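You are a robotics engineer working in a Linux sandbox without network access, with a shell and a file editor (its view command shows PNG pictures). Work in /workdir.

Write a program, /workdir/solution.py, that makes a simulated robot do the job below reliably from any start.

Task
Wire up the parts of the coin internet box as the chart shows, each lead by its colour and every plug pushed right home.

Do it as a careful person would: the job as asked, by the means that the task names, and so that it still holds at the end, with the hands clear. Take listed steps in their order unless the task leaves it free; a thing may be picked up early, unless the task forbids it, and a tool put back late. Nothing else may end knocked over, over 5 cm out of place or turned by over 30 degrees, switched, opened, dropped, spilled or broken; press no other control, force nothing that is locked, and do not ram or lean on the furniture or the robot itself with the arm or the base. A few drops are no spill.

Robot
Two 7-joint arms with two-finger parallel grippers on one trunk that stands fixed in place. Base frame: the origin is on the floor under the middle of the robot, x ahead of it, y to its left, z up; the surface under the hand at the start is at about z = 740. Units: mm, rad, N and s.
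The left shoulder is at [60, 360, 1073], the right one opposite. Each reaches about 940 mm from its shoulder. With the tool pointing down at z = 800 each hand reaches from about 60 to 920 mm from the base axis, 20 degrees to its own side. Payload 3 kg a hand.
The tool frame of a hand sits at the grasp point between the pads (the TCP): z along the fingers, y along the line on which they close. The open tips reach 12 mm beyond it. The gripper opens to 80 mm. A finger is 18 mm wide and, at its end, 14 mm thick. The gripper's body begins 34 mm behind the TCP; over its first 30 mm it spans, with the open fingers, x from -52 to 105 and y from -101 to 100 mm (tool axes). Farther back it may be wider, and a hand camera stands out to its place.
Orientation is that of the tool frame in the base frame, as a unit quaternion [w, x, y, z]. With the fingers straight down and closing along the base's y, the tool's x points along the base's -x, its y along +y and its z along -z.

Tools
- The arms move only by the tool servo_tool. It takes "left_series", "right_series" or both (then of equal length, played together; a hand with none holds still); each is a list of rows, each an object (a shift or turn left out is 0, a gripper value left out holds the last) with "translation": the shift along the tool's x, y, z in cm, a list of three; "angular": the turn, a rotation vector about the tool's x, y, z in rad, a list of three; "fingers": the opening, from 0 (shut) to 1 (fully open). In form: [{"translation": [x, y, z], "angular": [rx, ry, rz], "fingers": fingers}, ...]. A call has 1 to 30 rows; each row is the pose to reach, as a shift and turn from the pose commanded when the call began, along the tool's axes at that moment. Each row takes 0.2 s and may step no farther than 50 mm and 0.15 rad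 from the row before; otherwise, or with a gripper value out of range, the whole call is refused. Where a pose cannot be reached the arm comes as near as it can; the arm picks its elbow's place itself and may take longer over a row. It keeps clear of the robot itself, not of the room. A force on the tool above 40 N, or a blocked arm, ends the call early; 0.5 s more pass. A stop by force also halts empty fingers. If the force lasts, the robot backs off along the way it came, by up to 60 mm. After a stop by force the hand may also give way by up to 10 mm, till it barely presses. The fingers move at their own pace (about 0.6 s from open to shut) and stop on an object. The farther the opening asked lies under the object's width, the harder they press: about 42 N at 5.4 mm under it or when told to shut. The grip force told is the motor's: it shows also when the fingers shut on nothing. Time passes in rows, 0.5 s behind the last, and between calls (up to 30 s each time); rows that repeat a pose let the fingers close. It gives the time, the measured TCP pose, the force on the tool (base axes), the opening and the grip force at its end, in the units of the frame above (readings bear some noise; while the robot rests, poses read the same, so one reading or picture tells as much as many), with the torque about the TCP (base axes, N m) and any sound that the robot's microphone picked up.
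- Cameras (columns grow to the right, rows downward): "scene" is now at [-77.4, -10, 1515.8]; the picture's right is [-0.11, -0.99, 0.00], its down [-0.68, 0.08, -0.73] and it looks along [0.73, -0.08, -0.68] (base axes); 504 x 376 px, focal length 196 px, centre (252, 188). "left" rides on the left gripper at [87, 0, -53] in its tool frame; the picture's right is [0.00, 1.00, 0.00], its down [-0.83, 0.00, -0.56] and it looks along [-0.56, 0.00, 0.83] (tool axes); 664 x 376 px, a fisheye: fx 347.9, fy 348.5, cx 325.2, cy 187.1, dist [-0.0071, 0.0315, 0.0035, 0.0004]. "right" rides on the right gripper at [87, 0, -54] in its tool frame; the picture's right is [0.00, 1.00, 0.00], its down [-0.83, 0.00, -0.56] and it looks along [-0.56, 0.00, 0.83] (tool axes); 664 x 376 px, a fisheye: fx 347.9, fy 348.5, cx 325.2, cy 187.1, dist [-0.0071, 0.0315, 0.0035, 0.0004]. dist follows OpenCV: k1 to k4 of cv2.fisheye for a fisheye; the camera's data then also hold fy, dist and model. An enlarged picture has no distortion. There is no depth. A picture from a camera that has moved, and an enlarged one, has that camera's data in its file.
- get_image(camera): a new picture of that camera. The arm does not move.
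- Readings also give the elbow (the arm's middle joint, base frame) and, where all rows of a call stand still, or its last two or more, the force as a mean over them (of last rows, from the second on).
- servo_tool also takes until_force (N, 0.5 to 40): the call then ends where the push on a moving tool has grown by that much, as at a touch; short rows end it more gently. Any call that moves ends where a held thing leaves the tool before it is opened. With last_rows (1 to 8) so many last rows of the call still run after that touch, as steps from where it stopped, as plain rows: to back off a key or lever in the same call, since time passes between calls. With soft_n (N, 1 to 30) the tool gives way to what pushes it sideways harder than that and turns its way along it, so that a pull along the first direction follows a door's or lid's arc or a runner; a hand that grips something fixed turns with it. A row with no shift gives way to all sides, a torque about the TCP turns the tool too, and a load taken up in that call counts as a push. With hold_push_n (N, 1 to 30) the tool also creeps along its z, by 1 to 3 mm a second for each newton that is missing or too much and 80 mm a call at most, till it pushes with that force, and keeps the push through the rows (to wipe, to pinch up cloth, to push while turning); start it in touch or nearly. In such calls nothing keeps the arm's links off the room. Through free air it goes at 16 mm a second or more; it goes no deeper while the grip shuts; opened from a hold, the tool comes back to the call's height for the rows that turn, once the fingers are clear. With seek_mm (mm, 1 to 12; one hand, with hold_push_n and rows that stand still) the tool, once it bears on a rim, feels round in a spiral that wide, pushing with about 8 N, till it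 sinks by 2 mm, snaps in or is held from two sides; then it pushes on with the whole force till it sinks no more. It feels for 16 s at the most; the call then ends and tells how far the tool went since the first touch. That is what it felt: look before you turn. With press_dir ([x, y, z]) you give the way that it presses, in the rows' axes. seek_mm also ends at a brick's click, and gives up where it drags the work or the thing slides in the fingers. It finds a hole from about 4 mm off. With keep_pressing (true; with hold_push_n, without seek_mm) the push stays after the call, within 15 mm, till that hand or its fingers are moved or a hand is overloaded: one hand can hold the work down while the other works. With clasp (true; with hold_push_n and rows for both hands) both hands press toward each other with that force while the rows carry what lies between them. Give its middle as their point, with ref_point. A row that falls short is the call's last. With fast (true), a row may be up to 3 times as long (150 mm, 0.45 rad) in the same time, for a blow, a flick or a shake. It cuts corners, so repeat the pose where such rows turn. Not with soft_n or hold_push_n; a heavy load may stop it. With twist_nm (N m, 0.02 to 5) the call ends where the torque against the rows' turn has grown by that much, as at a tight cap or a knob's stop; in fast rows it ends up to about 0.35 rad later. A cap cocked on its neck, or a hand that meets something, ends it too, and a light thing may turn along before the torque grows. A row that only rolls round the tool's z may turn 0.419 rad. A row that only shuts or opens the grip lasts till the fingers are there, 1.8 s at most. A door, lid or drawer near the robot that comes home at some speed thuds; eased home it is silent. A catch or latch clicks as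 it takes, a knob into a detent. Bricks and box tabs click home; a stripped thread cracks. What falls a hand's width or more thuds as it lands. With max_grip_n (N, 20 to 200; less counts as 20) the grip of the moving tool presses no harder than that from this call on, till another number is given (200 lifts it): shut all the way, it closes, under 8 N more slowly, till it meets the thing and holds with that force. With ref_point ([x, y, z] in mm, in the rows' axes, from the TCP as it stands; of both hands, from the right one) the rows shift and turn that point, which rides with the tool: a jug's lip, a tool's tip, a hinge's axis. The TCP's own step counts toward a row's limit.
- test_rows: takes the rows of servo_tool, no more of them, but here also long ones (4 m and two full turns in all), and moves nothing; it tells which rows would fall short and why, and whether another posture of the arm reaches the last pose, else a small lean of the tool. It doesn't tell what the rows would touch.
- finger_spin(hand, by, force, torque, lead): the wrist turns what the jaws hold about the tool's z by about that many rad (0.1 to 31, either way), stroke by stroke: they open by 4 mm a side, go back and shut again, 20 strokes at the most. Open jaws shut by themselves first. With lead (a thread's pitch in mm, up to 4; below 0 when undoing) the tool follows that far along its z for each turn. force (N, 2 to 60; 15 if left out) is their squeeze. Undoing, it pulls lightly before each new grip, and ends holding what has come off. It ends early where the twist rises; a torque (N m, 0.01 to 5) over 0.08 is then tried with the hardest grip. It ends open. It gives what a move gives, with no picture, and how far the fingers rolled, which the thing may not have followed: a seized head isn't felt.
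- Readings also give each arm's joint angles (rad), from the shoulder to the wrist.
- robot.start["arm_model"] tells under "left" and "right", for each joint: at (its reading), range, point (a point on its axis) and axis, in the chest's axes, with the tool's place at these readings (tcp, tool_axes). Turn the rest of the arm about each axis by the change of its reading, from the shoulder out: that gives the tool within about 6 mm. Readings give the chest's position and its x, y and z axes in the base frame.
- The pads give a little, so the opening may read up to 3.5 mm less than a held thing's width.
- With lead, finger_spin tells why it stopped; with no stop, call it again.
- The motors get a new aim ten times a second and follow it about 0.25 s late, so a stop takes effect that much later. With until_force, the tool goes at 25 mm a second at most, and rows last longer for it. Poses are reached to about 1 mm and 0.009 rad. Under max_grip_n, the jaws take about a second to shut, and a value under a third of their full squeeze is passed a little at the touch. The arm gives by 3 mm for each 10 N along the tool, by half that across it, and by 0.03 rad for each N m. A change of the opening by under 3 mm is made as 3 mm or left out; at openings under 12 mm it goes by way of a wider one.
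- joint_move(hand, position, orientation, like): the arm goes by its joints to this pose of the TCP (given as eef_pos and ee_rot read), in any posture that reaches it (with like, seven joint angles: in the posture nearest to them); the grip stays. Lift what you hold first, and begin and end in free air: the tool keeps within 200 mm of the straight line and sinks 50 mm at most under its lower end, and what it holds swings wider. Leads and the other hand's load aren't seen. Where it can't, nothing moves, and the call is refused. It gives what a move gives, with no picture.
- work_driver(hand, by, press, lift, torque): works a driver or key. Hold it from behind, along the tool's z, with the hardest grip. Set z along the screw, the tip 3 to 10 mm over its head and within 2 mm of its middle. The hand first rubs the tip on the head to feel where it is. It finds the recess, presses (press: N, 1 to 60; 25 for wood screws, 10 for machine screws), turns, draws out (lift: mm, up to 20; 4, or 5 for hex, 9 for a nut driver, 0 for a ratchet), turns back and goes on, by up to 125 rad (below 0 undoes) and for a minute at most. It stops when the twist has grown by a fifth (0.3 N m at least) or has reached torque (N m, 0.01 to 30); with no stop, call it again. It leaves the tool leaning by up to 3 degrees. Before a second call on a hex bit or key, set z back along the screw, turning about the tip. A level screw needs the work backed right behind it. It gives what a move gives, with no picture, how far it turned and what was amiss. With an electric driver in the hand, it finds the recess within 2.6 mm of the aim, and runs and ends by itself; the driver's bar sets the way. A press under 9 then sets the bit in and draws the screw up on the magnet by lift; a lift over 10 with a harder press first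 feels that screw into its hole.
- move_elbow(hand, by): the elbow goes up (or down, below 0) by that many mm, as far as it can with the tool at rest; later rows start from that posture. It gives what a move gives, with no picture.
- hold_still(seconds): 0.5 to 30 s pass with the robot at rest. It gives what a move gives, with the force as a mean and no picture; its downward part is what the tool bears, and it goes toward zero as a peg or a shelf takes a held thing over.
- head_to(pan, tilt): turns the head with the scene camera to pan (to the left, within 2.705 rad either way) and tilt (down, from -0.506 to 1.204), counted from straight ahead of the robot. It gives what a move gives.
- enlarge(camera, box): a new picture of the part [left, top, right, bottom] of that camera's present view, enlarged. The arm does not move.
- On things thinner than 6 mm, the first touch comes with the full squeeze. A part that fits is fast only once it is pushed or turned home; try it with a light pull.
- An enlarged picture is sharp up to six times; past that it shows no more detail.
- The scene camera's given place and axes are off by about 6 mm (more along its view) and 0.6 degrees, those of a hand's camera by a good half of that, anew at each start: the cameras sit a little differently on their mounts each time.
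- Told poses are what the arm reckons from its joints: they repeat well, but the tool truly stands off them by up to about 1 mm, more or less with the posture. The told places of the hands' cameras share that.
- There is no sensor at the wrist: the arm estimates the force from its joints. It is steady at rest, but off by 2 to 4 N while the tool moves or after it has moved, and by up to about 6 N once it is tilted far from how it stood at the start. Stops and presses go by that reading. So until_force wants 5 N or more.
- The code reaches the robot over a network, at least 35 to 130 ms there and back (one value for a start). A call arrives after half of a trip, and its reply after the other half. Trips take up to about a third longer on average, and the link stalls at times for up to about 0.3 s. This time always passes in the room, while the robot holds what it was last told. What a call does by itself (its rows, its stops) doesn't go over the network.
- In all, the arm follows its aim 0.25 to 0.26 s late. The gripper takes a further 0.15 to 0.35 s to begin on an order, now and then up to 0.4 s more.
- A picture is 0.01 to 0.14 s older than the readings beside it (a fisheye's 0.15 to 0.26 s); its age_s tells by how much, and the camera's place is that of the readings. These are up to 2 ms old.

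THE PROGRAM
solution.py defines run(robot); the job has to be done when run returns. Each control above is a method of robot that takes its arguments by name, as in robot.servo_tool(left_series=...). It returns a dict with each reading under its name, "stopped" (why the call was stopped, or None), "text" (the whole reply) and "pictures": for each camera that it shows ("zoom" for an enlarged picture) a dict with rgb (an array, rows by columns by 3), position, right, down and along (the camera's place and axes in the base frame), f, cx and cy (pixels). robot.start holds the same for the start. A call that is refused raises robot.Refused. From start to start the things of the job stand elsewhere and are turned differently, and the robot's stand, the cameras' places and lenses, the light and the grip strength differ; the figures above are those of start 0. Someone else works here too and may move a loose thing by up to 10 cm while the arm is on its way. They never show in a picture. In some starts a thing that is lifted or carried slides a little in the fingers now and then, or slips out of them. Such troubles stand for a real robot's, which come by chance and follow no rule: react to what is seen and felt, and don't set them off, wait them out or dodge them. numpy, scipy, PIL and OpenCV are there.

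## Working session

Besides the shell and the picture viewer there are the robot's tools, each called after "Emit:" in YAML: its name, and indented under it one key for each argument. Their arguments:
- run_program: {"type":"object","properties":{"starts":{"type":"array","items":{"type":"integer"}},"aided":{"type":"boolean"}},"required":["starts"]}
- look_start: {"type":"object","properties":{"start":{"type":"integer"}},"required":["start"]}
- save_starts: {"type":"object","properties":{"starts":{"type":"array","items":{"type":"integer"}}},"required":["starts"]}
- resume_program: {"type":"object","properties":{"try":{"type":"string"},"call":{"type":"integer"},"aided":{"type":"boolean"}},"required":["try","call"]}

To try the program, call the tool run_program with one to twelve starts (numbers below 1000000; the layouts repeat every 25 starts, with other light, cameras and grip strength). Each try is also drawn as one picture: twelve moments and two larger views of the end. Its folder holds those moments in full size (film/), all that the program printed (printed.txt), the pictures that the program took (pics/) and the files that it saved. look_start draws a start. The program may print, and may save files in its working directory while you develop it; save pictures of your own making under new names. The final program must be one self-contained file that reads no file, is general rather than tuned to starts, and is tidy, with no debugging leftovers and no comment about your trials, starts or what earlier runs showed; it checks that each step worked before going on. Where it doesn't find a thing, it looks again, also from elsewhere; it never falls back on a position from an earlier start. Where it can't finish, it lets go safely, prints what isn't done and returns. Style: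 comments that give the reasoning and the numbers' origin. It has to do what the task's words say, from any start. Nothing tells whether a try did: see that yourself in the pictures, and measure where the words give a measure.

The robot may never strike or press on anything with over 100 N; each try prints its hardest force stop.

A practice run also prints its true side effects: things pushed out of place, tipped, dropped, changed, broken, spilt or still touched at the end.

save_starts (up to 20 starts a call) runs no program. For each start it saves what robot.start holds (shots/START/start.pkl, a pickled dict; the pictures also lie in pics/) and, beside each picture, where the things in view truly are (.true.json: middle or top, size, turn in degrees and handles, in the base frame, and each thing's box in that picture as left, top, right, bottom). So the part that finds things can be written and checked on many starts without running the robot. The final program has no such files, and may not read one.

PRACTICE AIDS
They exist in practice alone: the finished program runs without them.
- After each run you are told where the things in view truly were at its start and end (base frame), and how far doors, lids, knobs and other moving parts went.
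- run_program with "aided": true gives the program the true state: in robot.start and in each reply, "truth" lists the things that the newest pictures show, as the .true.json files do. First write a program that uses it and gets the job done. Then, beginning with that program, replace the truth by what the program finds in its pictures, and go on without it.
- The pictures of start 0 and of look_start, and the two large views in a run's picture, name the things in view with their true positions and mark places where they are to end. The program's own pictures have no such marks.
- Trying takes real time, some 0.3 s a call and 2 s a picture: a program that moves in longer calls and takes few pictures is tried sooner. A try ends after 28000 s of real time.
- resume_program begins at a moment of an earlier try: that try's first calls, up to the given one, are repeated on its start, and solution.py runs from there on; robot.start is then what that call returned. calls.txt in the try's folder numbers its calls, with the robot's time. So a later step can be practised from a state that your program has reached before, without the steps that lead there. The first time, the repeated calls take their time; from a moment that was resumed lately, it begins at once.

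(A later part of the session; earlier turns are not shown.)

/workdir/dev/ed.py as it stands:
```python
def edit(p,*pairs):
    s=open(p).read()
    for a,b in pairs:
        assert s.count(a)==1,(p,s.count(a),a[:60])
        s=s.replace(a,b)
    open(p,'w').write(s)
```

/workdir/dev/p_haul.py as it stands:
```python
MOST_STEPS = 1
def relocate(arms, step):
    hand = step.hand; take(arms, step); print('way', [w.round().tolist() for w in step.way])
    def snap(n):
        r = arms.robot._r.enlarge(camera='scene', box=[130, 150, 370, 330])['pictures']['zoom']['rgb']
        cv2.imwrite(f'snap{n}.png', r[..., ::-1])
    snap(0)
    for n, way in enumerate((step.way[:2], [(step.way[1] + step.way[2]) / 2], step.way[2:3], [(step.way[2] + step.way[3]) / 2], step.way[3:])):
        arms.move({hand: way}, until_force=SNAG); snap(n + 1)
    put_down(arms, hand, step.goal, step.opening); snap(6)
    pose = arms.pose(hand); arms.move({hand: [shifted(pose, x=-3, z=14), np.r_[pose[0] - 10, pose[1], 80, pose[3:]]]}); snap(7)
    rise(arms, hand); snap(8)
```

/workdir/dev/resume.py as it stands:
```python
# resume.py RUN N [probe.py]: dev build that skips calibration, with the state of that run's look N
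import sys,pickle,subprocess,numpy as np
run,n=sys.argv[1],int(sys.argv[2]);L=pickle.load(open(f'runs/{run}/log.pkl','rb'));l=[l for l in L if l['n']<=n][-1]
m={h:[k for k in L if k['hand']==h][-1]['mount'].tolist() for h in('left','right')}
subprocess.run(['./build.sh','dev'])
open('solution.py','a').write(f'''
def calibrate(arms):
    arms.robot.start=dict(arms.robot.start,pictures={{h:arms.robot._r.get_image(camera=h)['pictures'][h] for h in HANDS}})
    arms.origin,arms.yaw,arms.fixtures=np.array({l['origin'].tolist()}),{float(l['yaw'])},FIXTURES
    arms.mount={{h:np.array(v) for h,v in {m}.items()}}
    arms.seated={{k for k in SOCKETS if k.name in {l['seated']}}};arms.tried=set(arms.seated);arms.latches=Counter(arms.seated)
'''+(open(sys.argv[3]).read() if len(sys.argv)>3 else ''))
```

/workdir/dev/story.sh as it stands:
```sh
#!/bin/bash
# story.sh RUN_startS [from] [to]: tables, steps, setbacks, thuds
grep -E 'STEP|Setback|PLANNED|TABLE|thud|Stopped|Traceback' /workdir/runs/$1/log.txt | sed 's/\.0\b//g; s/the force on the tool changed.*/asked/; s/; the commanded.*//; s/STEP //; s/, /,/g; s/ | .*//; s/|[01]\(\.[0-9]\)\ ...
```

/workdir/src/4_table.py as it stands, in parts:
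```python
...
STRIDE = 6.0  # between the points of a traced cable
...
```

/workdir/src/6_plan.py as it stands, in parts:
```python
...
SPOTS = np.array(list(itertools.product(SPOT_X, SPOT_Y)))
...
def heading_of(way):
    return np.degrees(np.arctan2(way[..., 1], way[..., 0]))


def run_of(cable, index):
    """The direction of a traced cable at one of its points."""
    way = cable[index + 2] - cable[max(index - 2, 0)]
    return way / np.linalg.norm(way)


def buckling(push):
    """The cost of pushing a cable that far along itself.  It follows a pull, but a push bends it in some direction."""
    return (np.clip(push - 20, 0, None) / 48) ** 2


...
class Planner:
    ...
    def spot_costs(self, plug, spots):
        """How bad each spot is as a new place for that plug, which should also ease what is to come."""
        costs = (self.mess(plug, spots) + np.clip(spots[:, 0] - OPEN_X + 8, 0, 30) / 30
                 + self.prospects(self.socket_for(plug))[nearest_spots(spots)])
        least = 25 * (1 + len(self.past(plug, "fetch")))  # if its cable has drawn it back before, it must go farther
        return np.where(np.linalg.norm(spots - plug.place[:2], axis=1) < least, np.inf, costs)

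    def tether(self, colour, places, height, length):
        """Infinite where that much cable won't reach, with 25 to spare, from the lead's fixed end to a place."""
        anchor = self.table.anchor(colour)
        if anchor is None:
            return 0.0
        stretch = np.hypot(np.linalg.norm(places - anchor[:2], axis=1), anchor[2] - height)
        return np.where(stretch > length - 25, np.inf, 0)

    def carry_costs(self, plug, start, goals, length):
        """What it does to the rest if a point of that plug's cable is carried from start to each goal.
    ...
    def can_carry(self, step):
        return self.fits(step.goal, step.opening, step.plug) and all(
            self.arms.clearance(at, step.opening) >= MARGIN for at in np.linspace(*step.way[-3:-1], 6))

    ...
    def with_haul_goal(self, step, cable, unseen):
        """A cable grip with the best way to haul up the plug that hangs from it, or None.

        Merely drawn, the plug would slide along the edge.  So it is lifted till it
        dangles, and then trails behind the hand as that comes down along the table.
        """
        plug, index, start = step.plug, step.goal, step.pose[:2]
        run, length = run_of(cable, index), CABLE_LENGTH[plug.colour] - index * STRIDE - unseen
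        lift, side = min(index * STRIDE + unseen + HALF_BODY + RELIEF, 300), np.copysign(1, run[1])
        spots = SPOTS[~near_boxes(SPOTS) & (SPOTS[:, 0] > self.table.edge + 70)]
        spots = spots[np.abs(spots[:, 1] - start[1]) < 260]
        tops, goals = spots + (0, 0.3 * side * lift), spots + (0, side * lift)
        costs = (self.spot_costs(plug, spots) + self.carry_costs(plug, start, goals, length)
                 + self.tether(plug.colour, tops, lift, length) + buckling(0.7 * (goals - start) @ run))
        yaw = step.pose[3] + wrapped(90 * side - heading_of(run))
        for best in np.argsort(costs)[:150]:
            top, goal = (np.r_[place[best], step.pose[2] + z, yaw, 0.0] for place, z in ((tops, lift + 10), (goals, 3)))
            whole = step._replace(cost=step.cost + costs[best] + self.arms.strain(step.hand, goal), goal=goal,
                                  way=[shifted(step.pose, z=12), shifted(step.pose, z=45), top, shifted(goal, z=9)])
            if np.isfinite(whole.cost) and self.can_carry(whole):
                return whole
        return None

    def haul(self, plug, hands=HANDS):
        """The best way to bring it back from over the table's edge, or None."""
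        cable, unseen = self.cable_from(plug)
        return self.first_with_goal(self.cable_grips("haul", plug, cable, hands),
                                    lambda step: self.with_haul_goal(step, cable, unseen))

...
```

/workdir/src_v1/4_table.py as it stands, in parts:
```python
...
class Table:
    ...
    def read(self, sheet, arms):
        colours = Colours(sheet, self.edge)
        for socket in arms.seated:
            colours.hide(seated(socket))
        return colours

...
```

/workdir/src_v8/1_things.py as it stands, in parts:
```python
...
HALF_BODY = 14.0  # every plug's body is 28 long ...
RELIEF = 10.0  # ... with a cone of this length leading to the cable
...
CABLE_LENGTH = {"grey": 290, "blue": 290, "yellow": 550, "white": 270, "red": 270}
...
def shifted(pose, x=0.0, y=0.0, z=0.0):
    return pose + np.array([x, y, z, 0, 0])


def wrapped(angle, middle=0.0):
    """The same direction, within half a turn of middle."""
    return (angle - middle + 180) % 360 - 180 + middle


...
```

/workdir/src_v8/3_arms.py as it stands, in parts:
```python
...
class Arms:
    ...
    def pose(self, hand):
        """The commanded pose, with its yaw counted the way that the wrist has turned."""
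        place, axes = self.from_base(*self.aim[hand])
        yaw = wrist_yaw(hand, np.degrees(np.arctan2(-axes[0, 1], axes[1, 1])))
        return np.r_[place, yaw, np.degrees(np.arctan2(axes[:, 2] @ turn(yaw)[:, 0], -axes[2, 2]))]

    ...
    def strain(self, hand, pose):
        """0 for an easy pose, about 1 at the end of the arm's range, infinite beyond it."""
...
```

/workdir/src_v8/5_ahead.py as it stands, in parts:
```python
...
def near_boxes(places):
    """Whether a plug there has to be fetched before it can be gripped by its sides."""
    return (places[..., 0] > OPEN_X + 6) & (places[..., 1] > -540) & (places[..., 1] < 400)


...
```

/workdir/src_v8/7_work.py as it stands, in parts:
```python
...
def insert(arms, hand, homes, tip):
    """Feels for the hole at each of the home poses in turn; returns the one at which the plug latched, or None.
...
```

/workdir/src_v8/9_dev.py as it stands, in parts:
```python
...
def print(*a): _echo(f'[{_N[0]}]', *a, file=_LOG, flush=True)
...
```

View /workdir/dev/t.png

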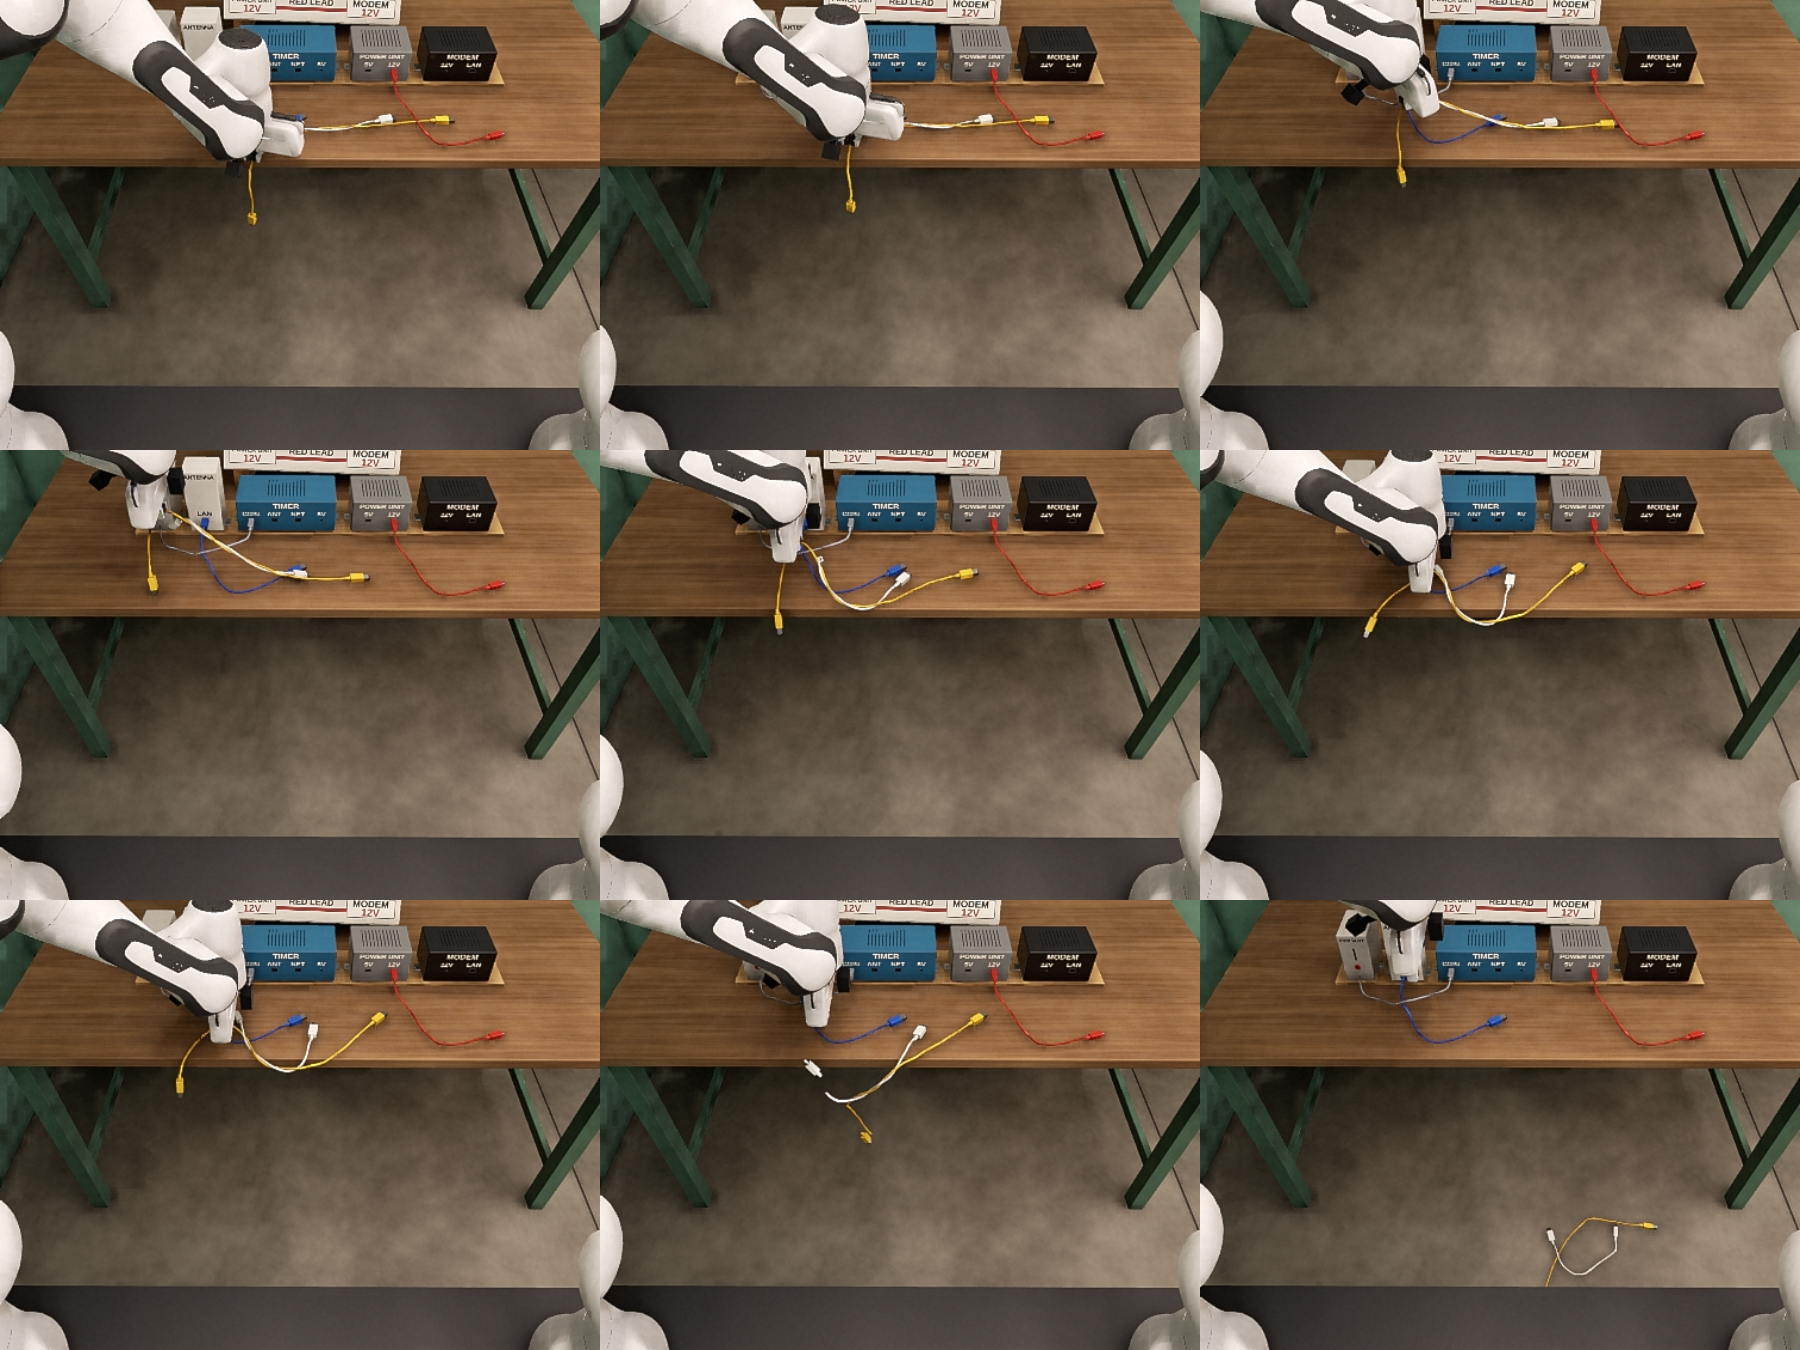

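```bash
cd /workdir
cat > dev/snaps.py <<'EOF'
import cv2,glob,numpy as np,sys
d=sorted(glob.glob('runs/*_start*'))[-1];F=sorted(glob.glob(d+'/**/snap*.png',recursive=True));print(d,len(F))
I=[cv2.resize(cv2.imread(f),(600,450))[:250] for f in F]
while len(I)%3: I.append(I[0]*0)
cv2.imwrite('dev/t.png',np.vstack([np.hstack(I[k:k+3]) for k in range(0,len(I),3)]))
EOF
python3 - <<'EOF'
import sys; sys.path.insert(0,'dev')
from ed import edit
edit('src/6_plan.py',('''        Merely drawn, the plug would slide along the edge.  So it is lifted till it
        dangles, and then trails behind the hand as that comes down along the table.
''','''        Merely drawn, the plug would slide along the edge.  So it is lifted till it dangles.  As
        the hand comes down, the stiff cable pushes it along the table, and the longer that is,
        the more it strays outward.  The jaws turn so much farther inward.
'''),
('''        tops, goals = spots + (0, 0.3 * side * lift), spots + (0, side * lift)
        costs = (self.spot_costs(plug, spots) + self.carry_costs(plug, start, goals, length)
                 + self.tether(plug.colour, tops, lift, length) + buckling(0.7 * (goals - start) @ run))
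        yaw = step.pose[3] + wrapped(90 * side - heading_of(run))
''','''        tops, goals = spots + (0, side * min(0.8 * lift, 0.3 * lift + 80)), spots + (0, side * lift)
        costs = (self.spot_costs(plug, spots) + self.carry_costs(plug, start, goals, length)
                 + self.tether(plug.colour, tops, lift, length) + buckling(0.7 * (goals - start) @ run))
        yaw = step.pose[3] + wrapped(90 * side - heading_of(run)) + side * min(lift / 4, 40)
'''))
EOF
python3 dev/resume.py 039_start255 261 dev/p_haul.py
```

```text
2125 solution.py
```

Emit:
resume_program:
  try: "039_start255"
  call: 261

```text
start 255: the program ran to its end; ended at 641 s after 39 calls; force stops 0; side effects: piso yellow lead a on the floor; piso yellow lead b on the floor; piso white lead a on the floor; piso white lead b on the floor; picture: runs/043_start255/film.png
truly, at the start (base frame, mm): blue lead middle [727.0, 55.0, 744.0]; blue plug middle [767.0, 206.0, 746.0], turned 6.0 degrees; blue plug middle [619.0, -68.0, 746.0], turned 132.0 degrees; yellow lead middle [748.0, -134.0, 743.0]; yellow plug middle [735.0, 162.0, 746.0], turned 8.0 degrees; yellow plug middle [750.0, -431.0, 746.0], turned -180.0 degrees; white lead middle [733.0, -150.0, 744.0]; white plug middle [772.0, 0.0, 747.0], turned -18.0 degrees; white plug middle [693.0, -300.0, 746.0], turned 164.0 degrees; red lead middle [645.0, -216.0, 743.0]; red plug middle [656.0, -61.0, 746.0], turned -5.0 degrees; red plug middle [633.0, -372.0, 746.0], turned 175.0 degrees; grey lead middle [725.0, 214.0, 746.0]; grey plug middle [690.0, 54.0, 746.0], turned 180.0 degrees
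truly, at the end (base frame, mm): blue lead middle [659.0, 147.0, 752.0]; blue plug middle [777.0, 215.0, 783.0], turned -90.0 degrees; blue plug middle [668.0, 13.0, 746.0], turned -147.0 degrees; yellow lead middle [440.0, -206.0, 5.0]; yellow plug middle [529.0, -439.0, 8.0], turned 69.0 degrees; yellow plug middle [191.0, -88.0, 7.0], turned -80.0 degrees; white lead middle [440.0, -240.0, 8.0]; white plug middle [440.0, -369.0, 6.0], turned 38.0 degrees; white plug middle [550.0, -181.0, 6.0], turned 81.0 degrees; red lead middle [655.0, -267.0, 756.0]; red plug middle [776.0, -203.0, 783.0], turned -90.0 degrees; red plug middle [630.0, -397.0, 746.0], turned -162.0 degrees; grey lead middle [726.0, 224.0, 767.0]; grey plug middle [778.0, 113.0, 783.0], turned -90.0 degrees
```

```bash
cd /workdir; python3 dev/snaps.py; d=$(ls -d runs/*_start255 | tail -1); bash dev/story.sh $(basename $d); grep " way" $d/log.txt
```

```text
runs/043_start255 9
[10]   b(-122,-20|-59) r(-160,-432|-73) wU(-116,-212|-77) w(-168,90|90) y(-118,-330|-88) MISSING
[13] haul yellow left [-221,63] 0 [-218,62,13,-13,0] o 24 c 3.4 [-144,116,16,-130,0]
[27]   thud,thud,thud 
[18] way [[-218.0, 62.0, 25.0, -13.0, 0.0], [-218.0, 62.0, 58.0, -13.0, 0.0], [-144.0, 148.0, 183.0, -130.0, 0.0], [-144.0, 116.0, 25.0, -130.0, 0.0]]
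```

View /workdir/dev/t.png

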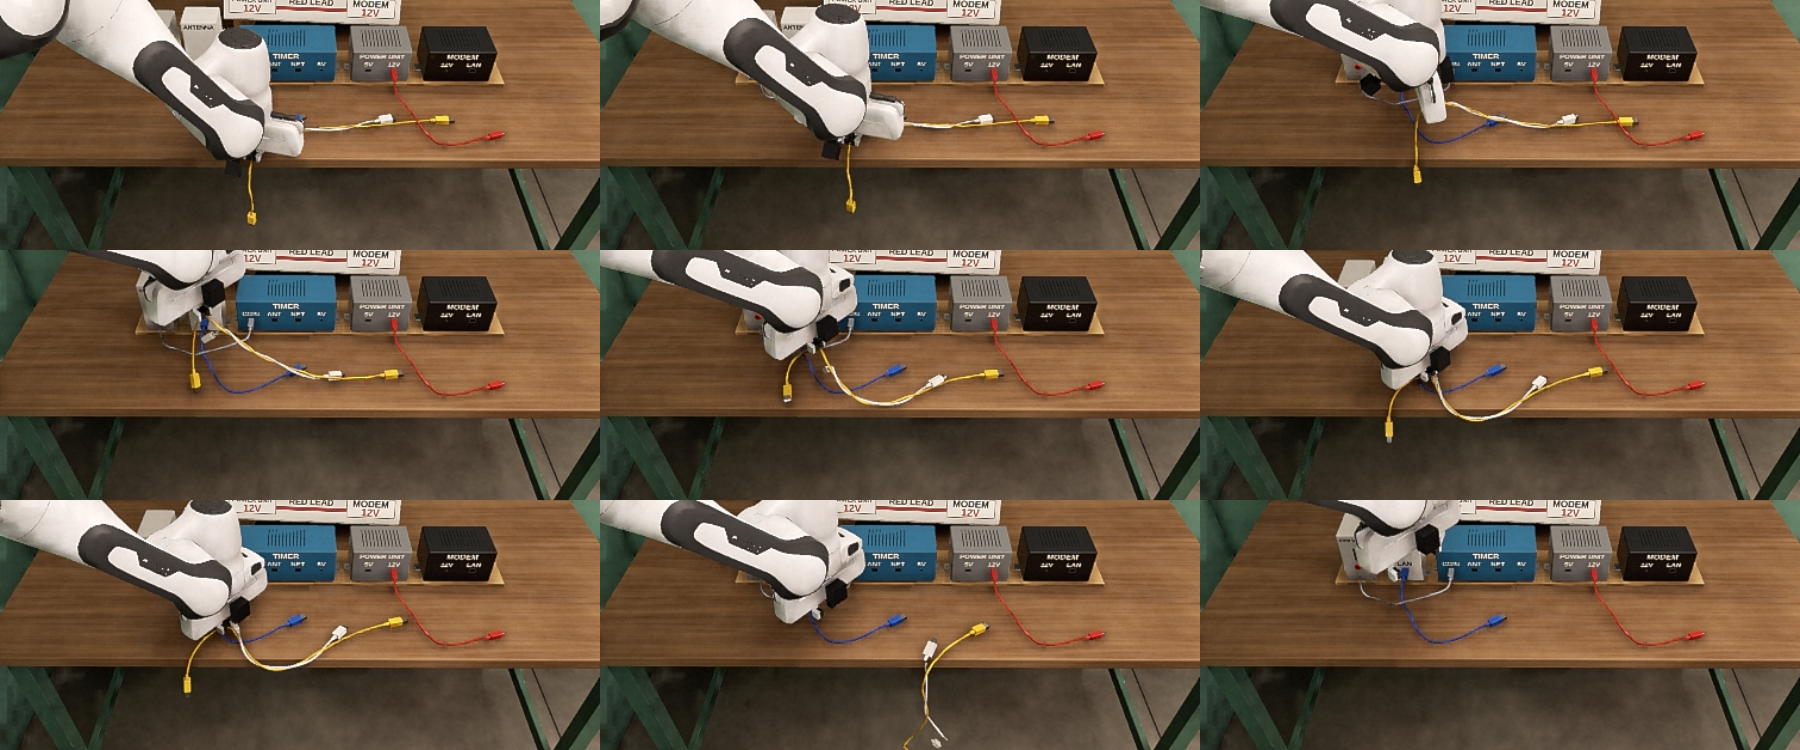

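```bash
cd /workdir; python3 - <<'EOF'
import sys; sys.path.insert(0,'dev')
from ed import edit
s=open('src/6_plan.py').read()
a=s.index('        Merely drawn, the plug'); b=s.index('    def haul(self')
edit('src/6_plan.py',(s[a:b],'''        Merely drawn, the plug would slide along the edge.  So it is lifted till it dangles.  Lowered
        straight, its stiff cable would push it off again, so the hand comes down in an arc that drags it.
        That leaves slack ahead of the jaws, which they turn toward the boxes.
        """
        plug, index, start = step.plug, step.goal, step.pose[:2]
        run, length = run_of(cable, index), CABLE_LENGTH[plug.colour] - index * STRIDE - unseen
        lift, side = min(index * STRIDE + unseen + HALF_BODY + RELIEF, 300), np.copysign(1, run[1])
        spots = SPOTS[~near_boxes(SPOTS) & (SPOTS[:, 0] > self.table.edge + 85)]
        spots = spots[np.abs(spots[:, 1] - start[1]) < 260]
        tops, middles, goals = (spots + (0, share * side * lift) for share in (-0.2, 0.6, 1))
        costs = (self.spot_costs(plug, spots) + self.carry_costs(plug, start, goals, length)
                 + self.tether(plug.colour, tops, lift, length) + buckling(0.7 * (goals - start) @ run)
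                 + np.abs(tops[:, 1] - start[1]) / 100)
        yaw = step.pose[3] + wrapped(side * (90 - min(lift / 5, 30)) - heading_of(run))
        for best in np.argsort(costs)[:150]:
            top, middle, goal = (np.r_[place[best], step.pose[2] + z, yaw, 0.0]
                                 for place, z in ((tops, lift + 10), (middles, 0.65 * lift), (goals, 3)))
            way = [shifted(step.pose, z=12), shifted(step.pose, z=45), top, middle, shifted(goal, z=9)]
            whole = step._replace(cost=step.cost + costs[best] + self.arms.strain(step.hand, goal), goal=goal, way=way)
            if np.isfinite(whole.cost) and self.can_carry(whole):
                return whole
        return None

'''))
edit('dev/p_haul.py',('step.way[2:3], [(step.way[2] + step.way[3]) / 2], step.way[3:]','step.way[2:3], step.way[3:4], step.way[4:]'))
EOF
python3 dev/resume.py 039_start255 261 dev/p_haul.py
```

```text
2127 solution.py
```

Emit:
resume_program:
  try: "039_start255"
  call: 261

```text
start 255: the program ran to its end; ended at 648 s after 39 calls; force stops 0; side effects: none; picture: runs/044_start255/film.png
truly, at the start (base frame, mm): blue lead middle [727.0, 55.0, 744.0]; blue plug middle [767.0, 206.0, 746.0], turned 6.0 degrees; blue plug middle [619.0, -68.0, 746.0], turned 132.0 degrees; yellow lead middle [748.0, -134.0, 743.0]; yellow plug middle [735.0, 162.0, 746.0], turned 8.0 degrees; yellow plug middle [750.0, -431.0, 746.0], turned -180.0 degrees; white lead middle [733.0, -150.0, 744.0]; white plug middle [772.0, 0.0, 747.0], turned -18.0 degrees; white plug middle [693.0, -300.0, 746.0], turned 164.0 degrees; red lead middle [645.0, -216.0, 743.0]; red plug middle [656.0, -61.0, 746.0], turned -5.0 degrees; red plug middle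 [633.0, -372.0, 746.0], turned 175.0 degrees; grey lead middle [725.0, 214.0, 746.0]; grey plug middle [690.0, 54.0, 746.0], turned 180.0 degrees
truly, at the end (base frame, mm): blue lead middle [657.0, 151.0, 751.0]; blue plug middle [777.0, 215.0, 783.0], turned -90.0 degrees; blue plug middle [672.0, 25.0, 746.0], turned -137.0 degrees; yellow lead middle [663.0, 122.0, 765.0]; yellow plug middle [612.0, 236.0, 749.0], turned 121.0 degrees; yellow plug middle [664.0, -79.0, 747.0], turned 39.0 degrees; white lead middle [666.0, 148.0, 758.0]; white plug middle [761.0, 132.0, 755.0], turned -176.0 degrees; white plug middle [640.0, 35.0, 747.0], turned -162.0 degrees; red lead middle [655.0, -267.0, 756.0]; red plug middle [776.0, -203.0, 783.0], turned -90.0 degrees; red plug middle [630.0, -397.0, 746.0], turned -162.0 degrees; grey lead middle [727.0, 225.0, 765.0]; grey plug middle [778.0, 113.0, 783.0], turned -90.0 degrees
```

```bash
cd /workdir; python3 dev/snaps.py; d=$(ls -d runs/*_start255 | tail -1); bash dev/story.sh $(basename $d); grep " way" $d/log.txt
```

```text
runs/044_start255 9
[10]   b(-122,-20|-59) r(-160,-432|-73) wU(-116,-212|-77) w(-168,90|90) y(-118,-330|-88) MISSING
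[13] haul yellow left [-221,63] 0 [-218,62,13,-13,0] o 24 c 6 [-128,68,16,-60,0]
[18] way [[-218.0, 62.0, 25.0, -13.0, 0.0], [-218.0, 62.0, 58.0, -13.0, 0.0], [-128.0, 260.0, 183.0, -60.0, 0.0], [-128.0, 132.0, 117.0, -60.0, 0.0], [-128.0, 68.0, 25.0, -60.0, 0.0]]
```

View /workdir/dev/t.png

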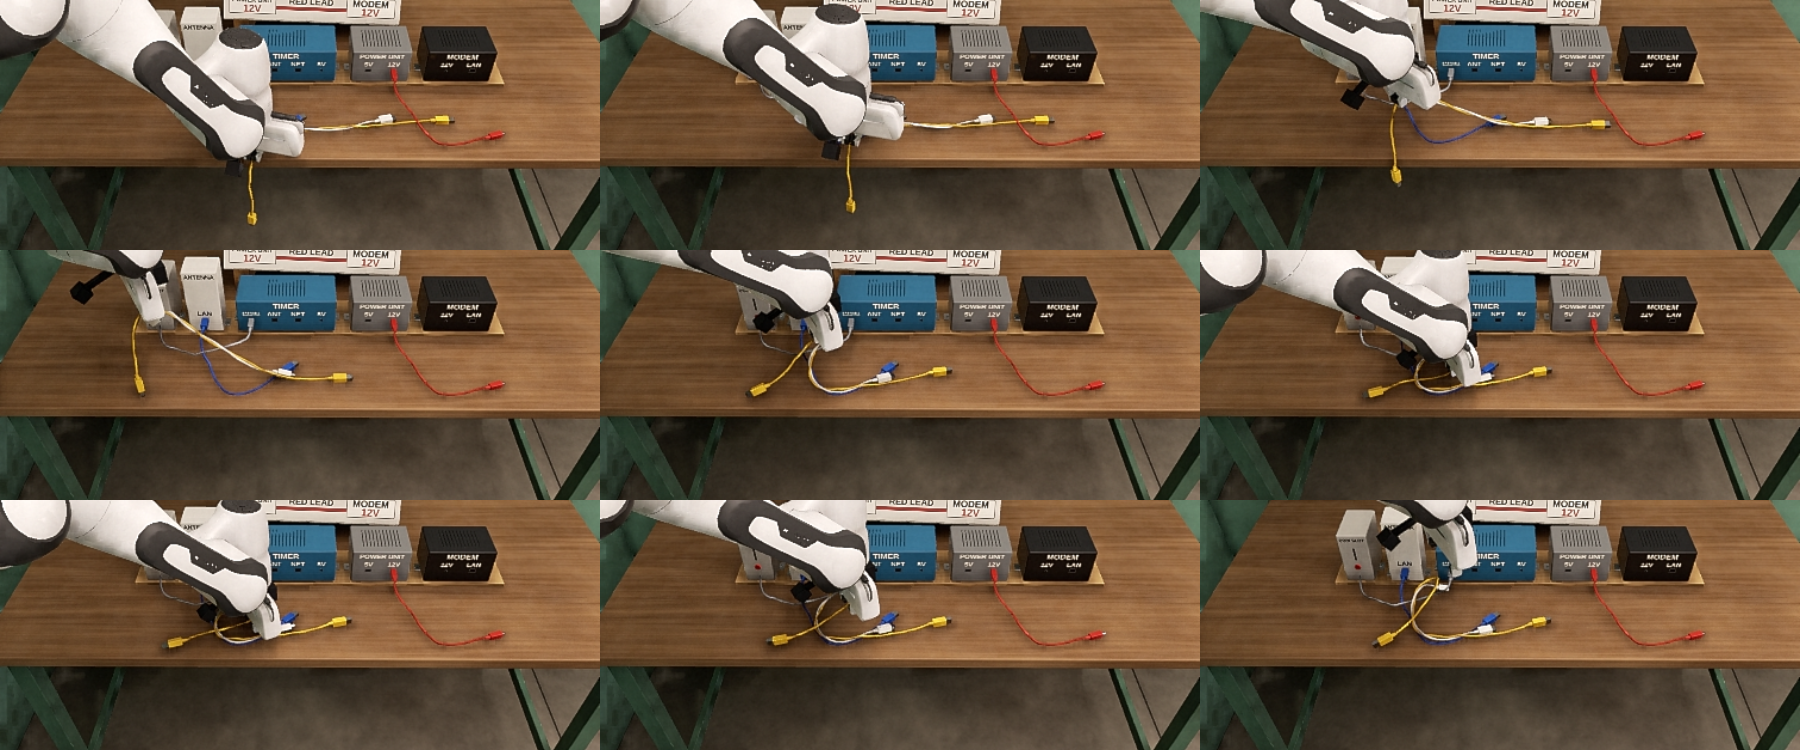

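```bash
cd /workdir; sed -i 's/for share in (-0.2, 0.6, 1))/for share in (-0.1, 0.65, 1))/' src/6_plan.py; ./build.sh dev; awk 'length>120{print FILENAME": "FNR}' src/[1-8]*.py; python3 dev/replay.py 039s271:243 039s271:284 039s274:26 019s155:293 019s155:496 019s154:290 2>&1 | cut -c1-190
```

```text
2127 solution.py
039s271:243 plug in blue right [-96, 78] c13.8 [-98, 69, 18, 69, 31] o37 ANTENNA LAN 2s out 20.5
039s271:284 haul blue right [-221, -55] c4.8 [-203, -57, 13, 172, 0] o24 [-128, -110, 16, 120, 0] 1s out 4.3
039s274:26 haul blue left [-219, 21] c1.6 [-215, 26, 13, -132, 0] o24 [-128, 28, 16, -98, 0] 4s out 19.9
019s155:293 haul white right [-218, -368] c-0.4 [-213, -365, 13, 33, 0] o24 [-128, -176, 16, 82, 0] 2s out 22.2
019s155:496 haul white right [-215, -165] c-11.1 [-211, -154, 13, 65, 0] o24 [-128, -158, 16, 81, 0] 1s out 17.0
019s154:290 haul blue left [-190, 292] c2.5 [-185, 290, 13, -14, 0] o24 [-128, 320, 16, -82, 0] 1s out 14.5
```

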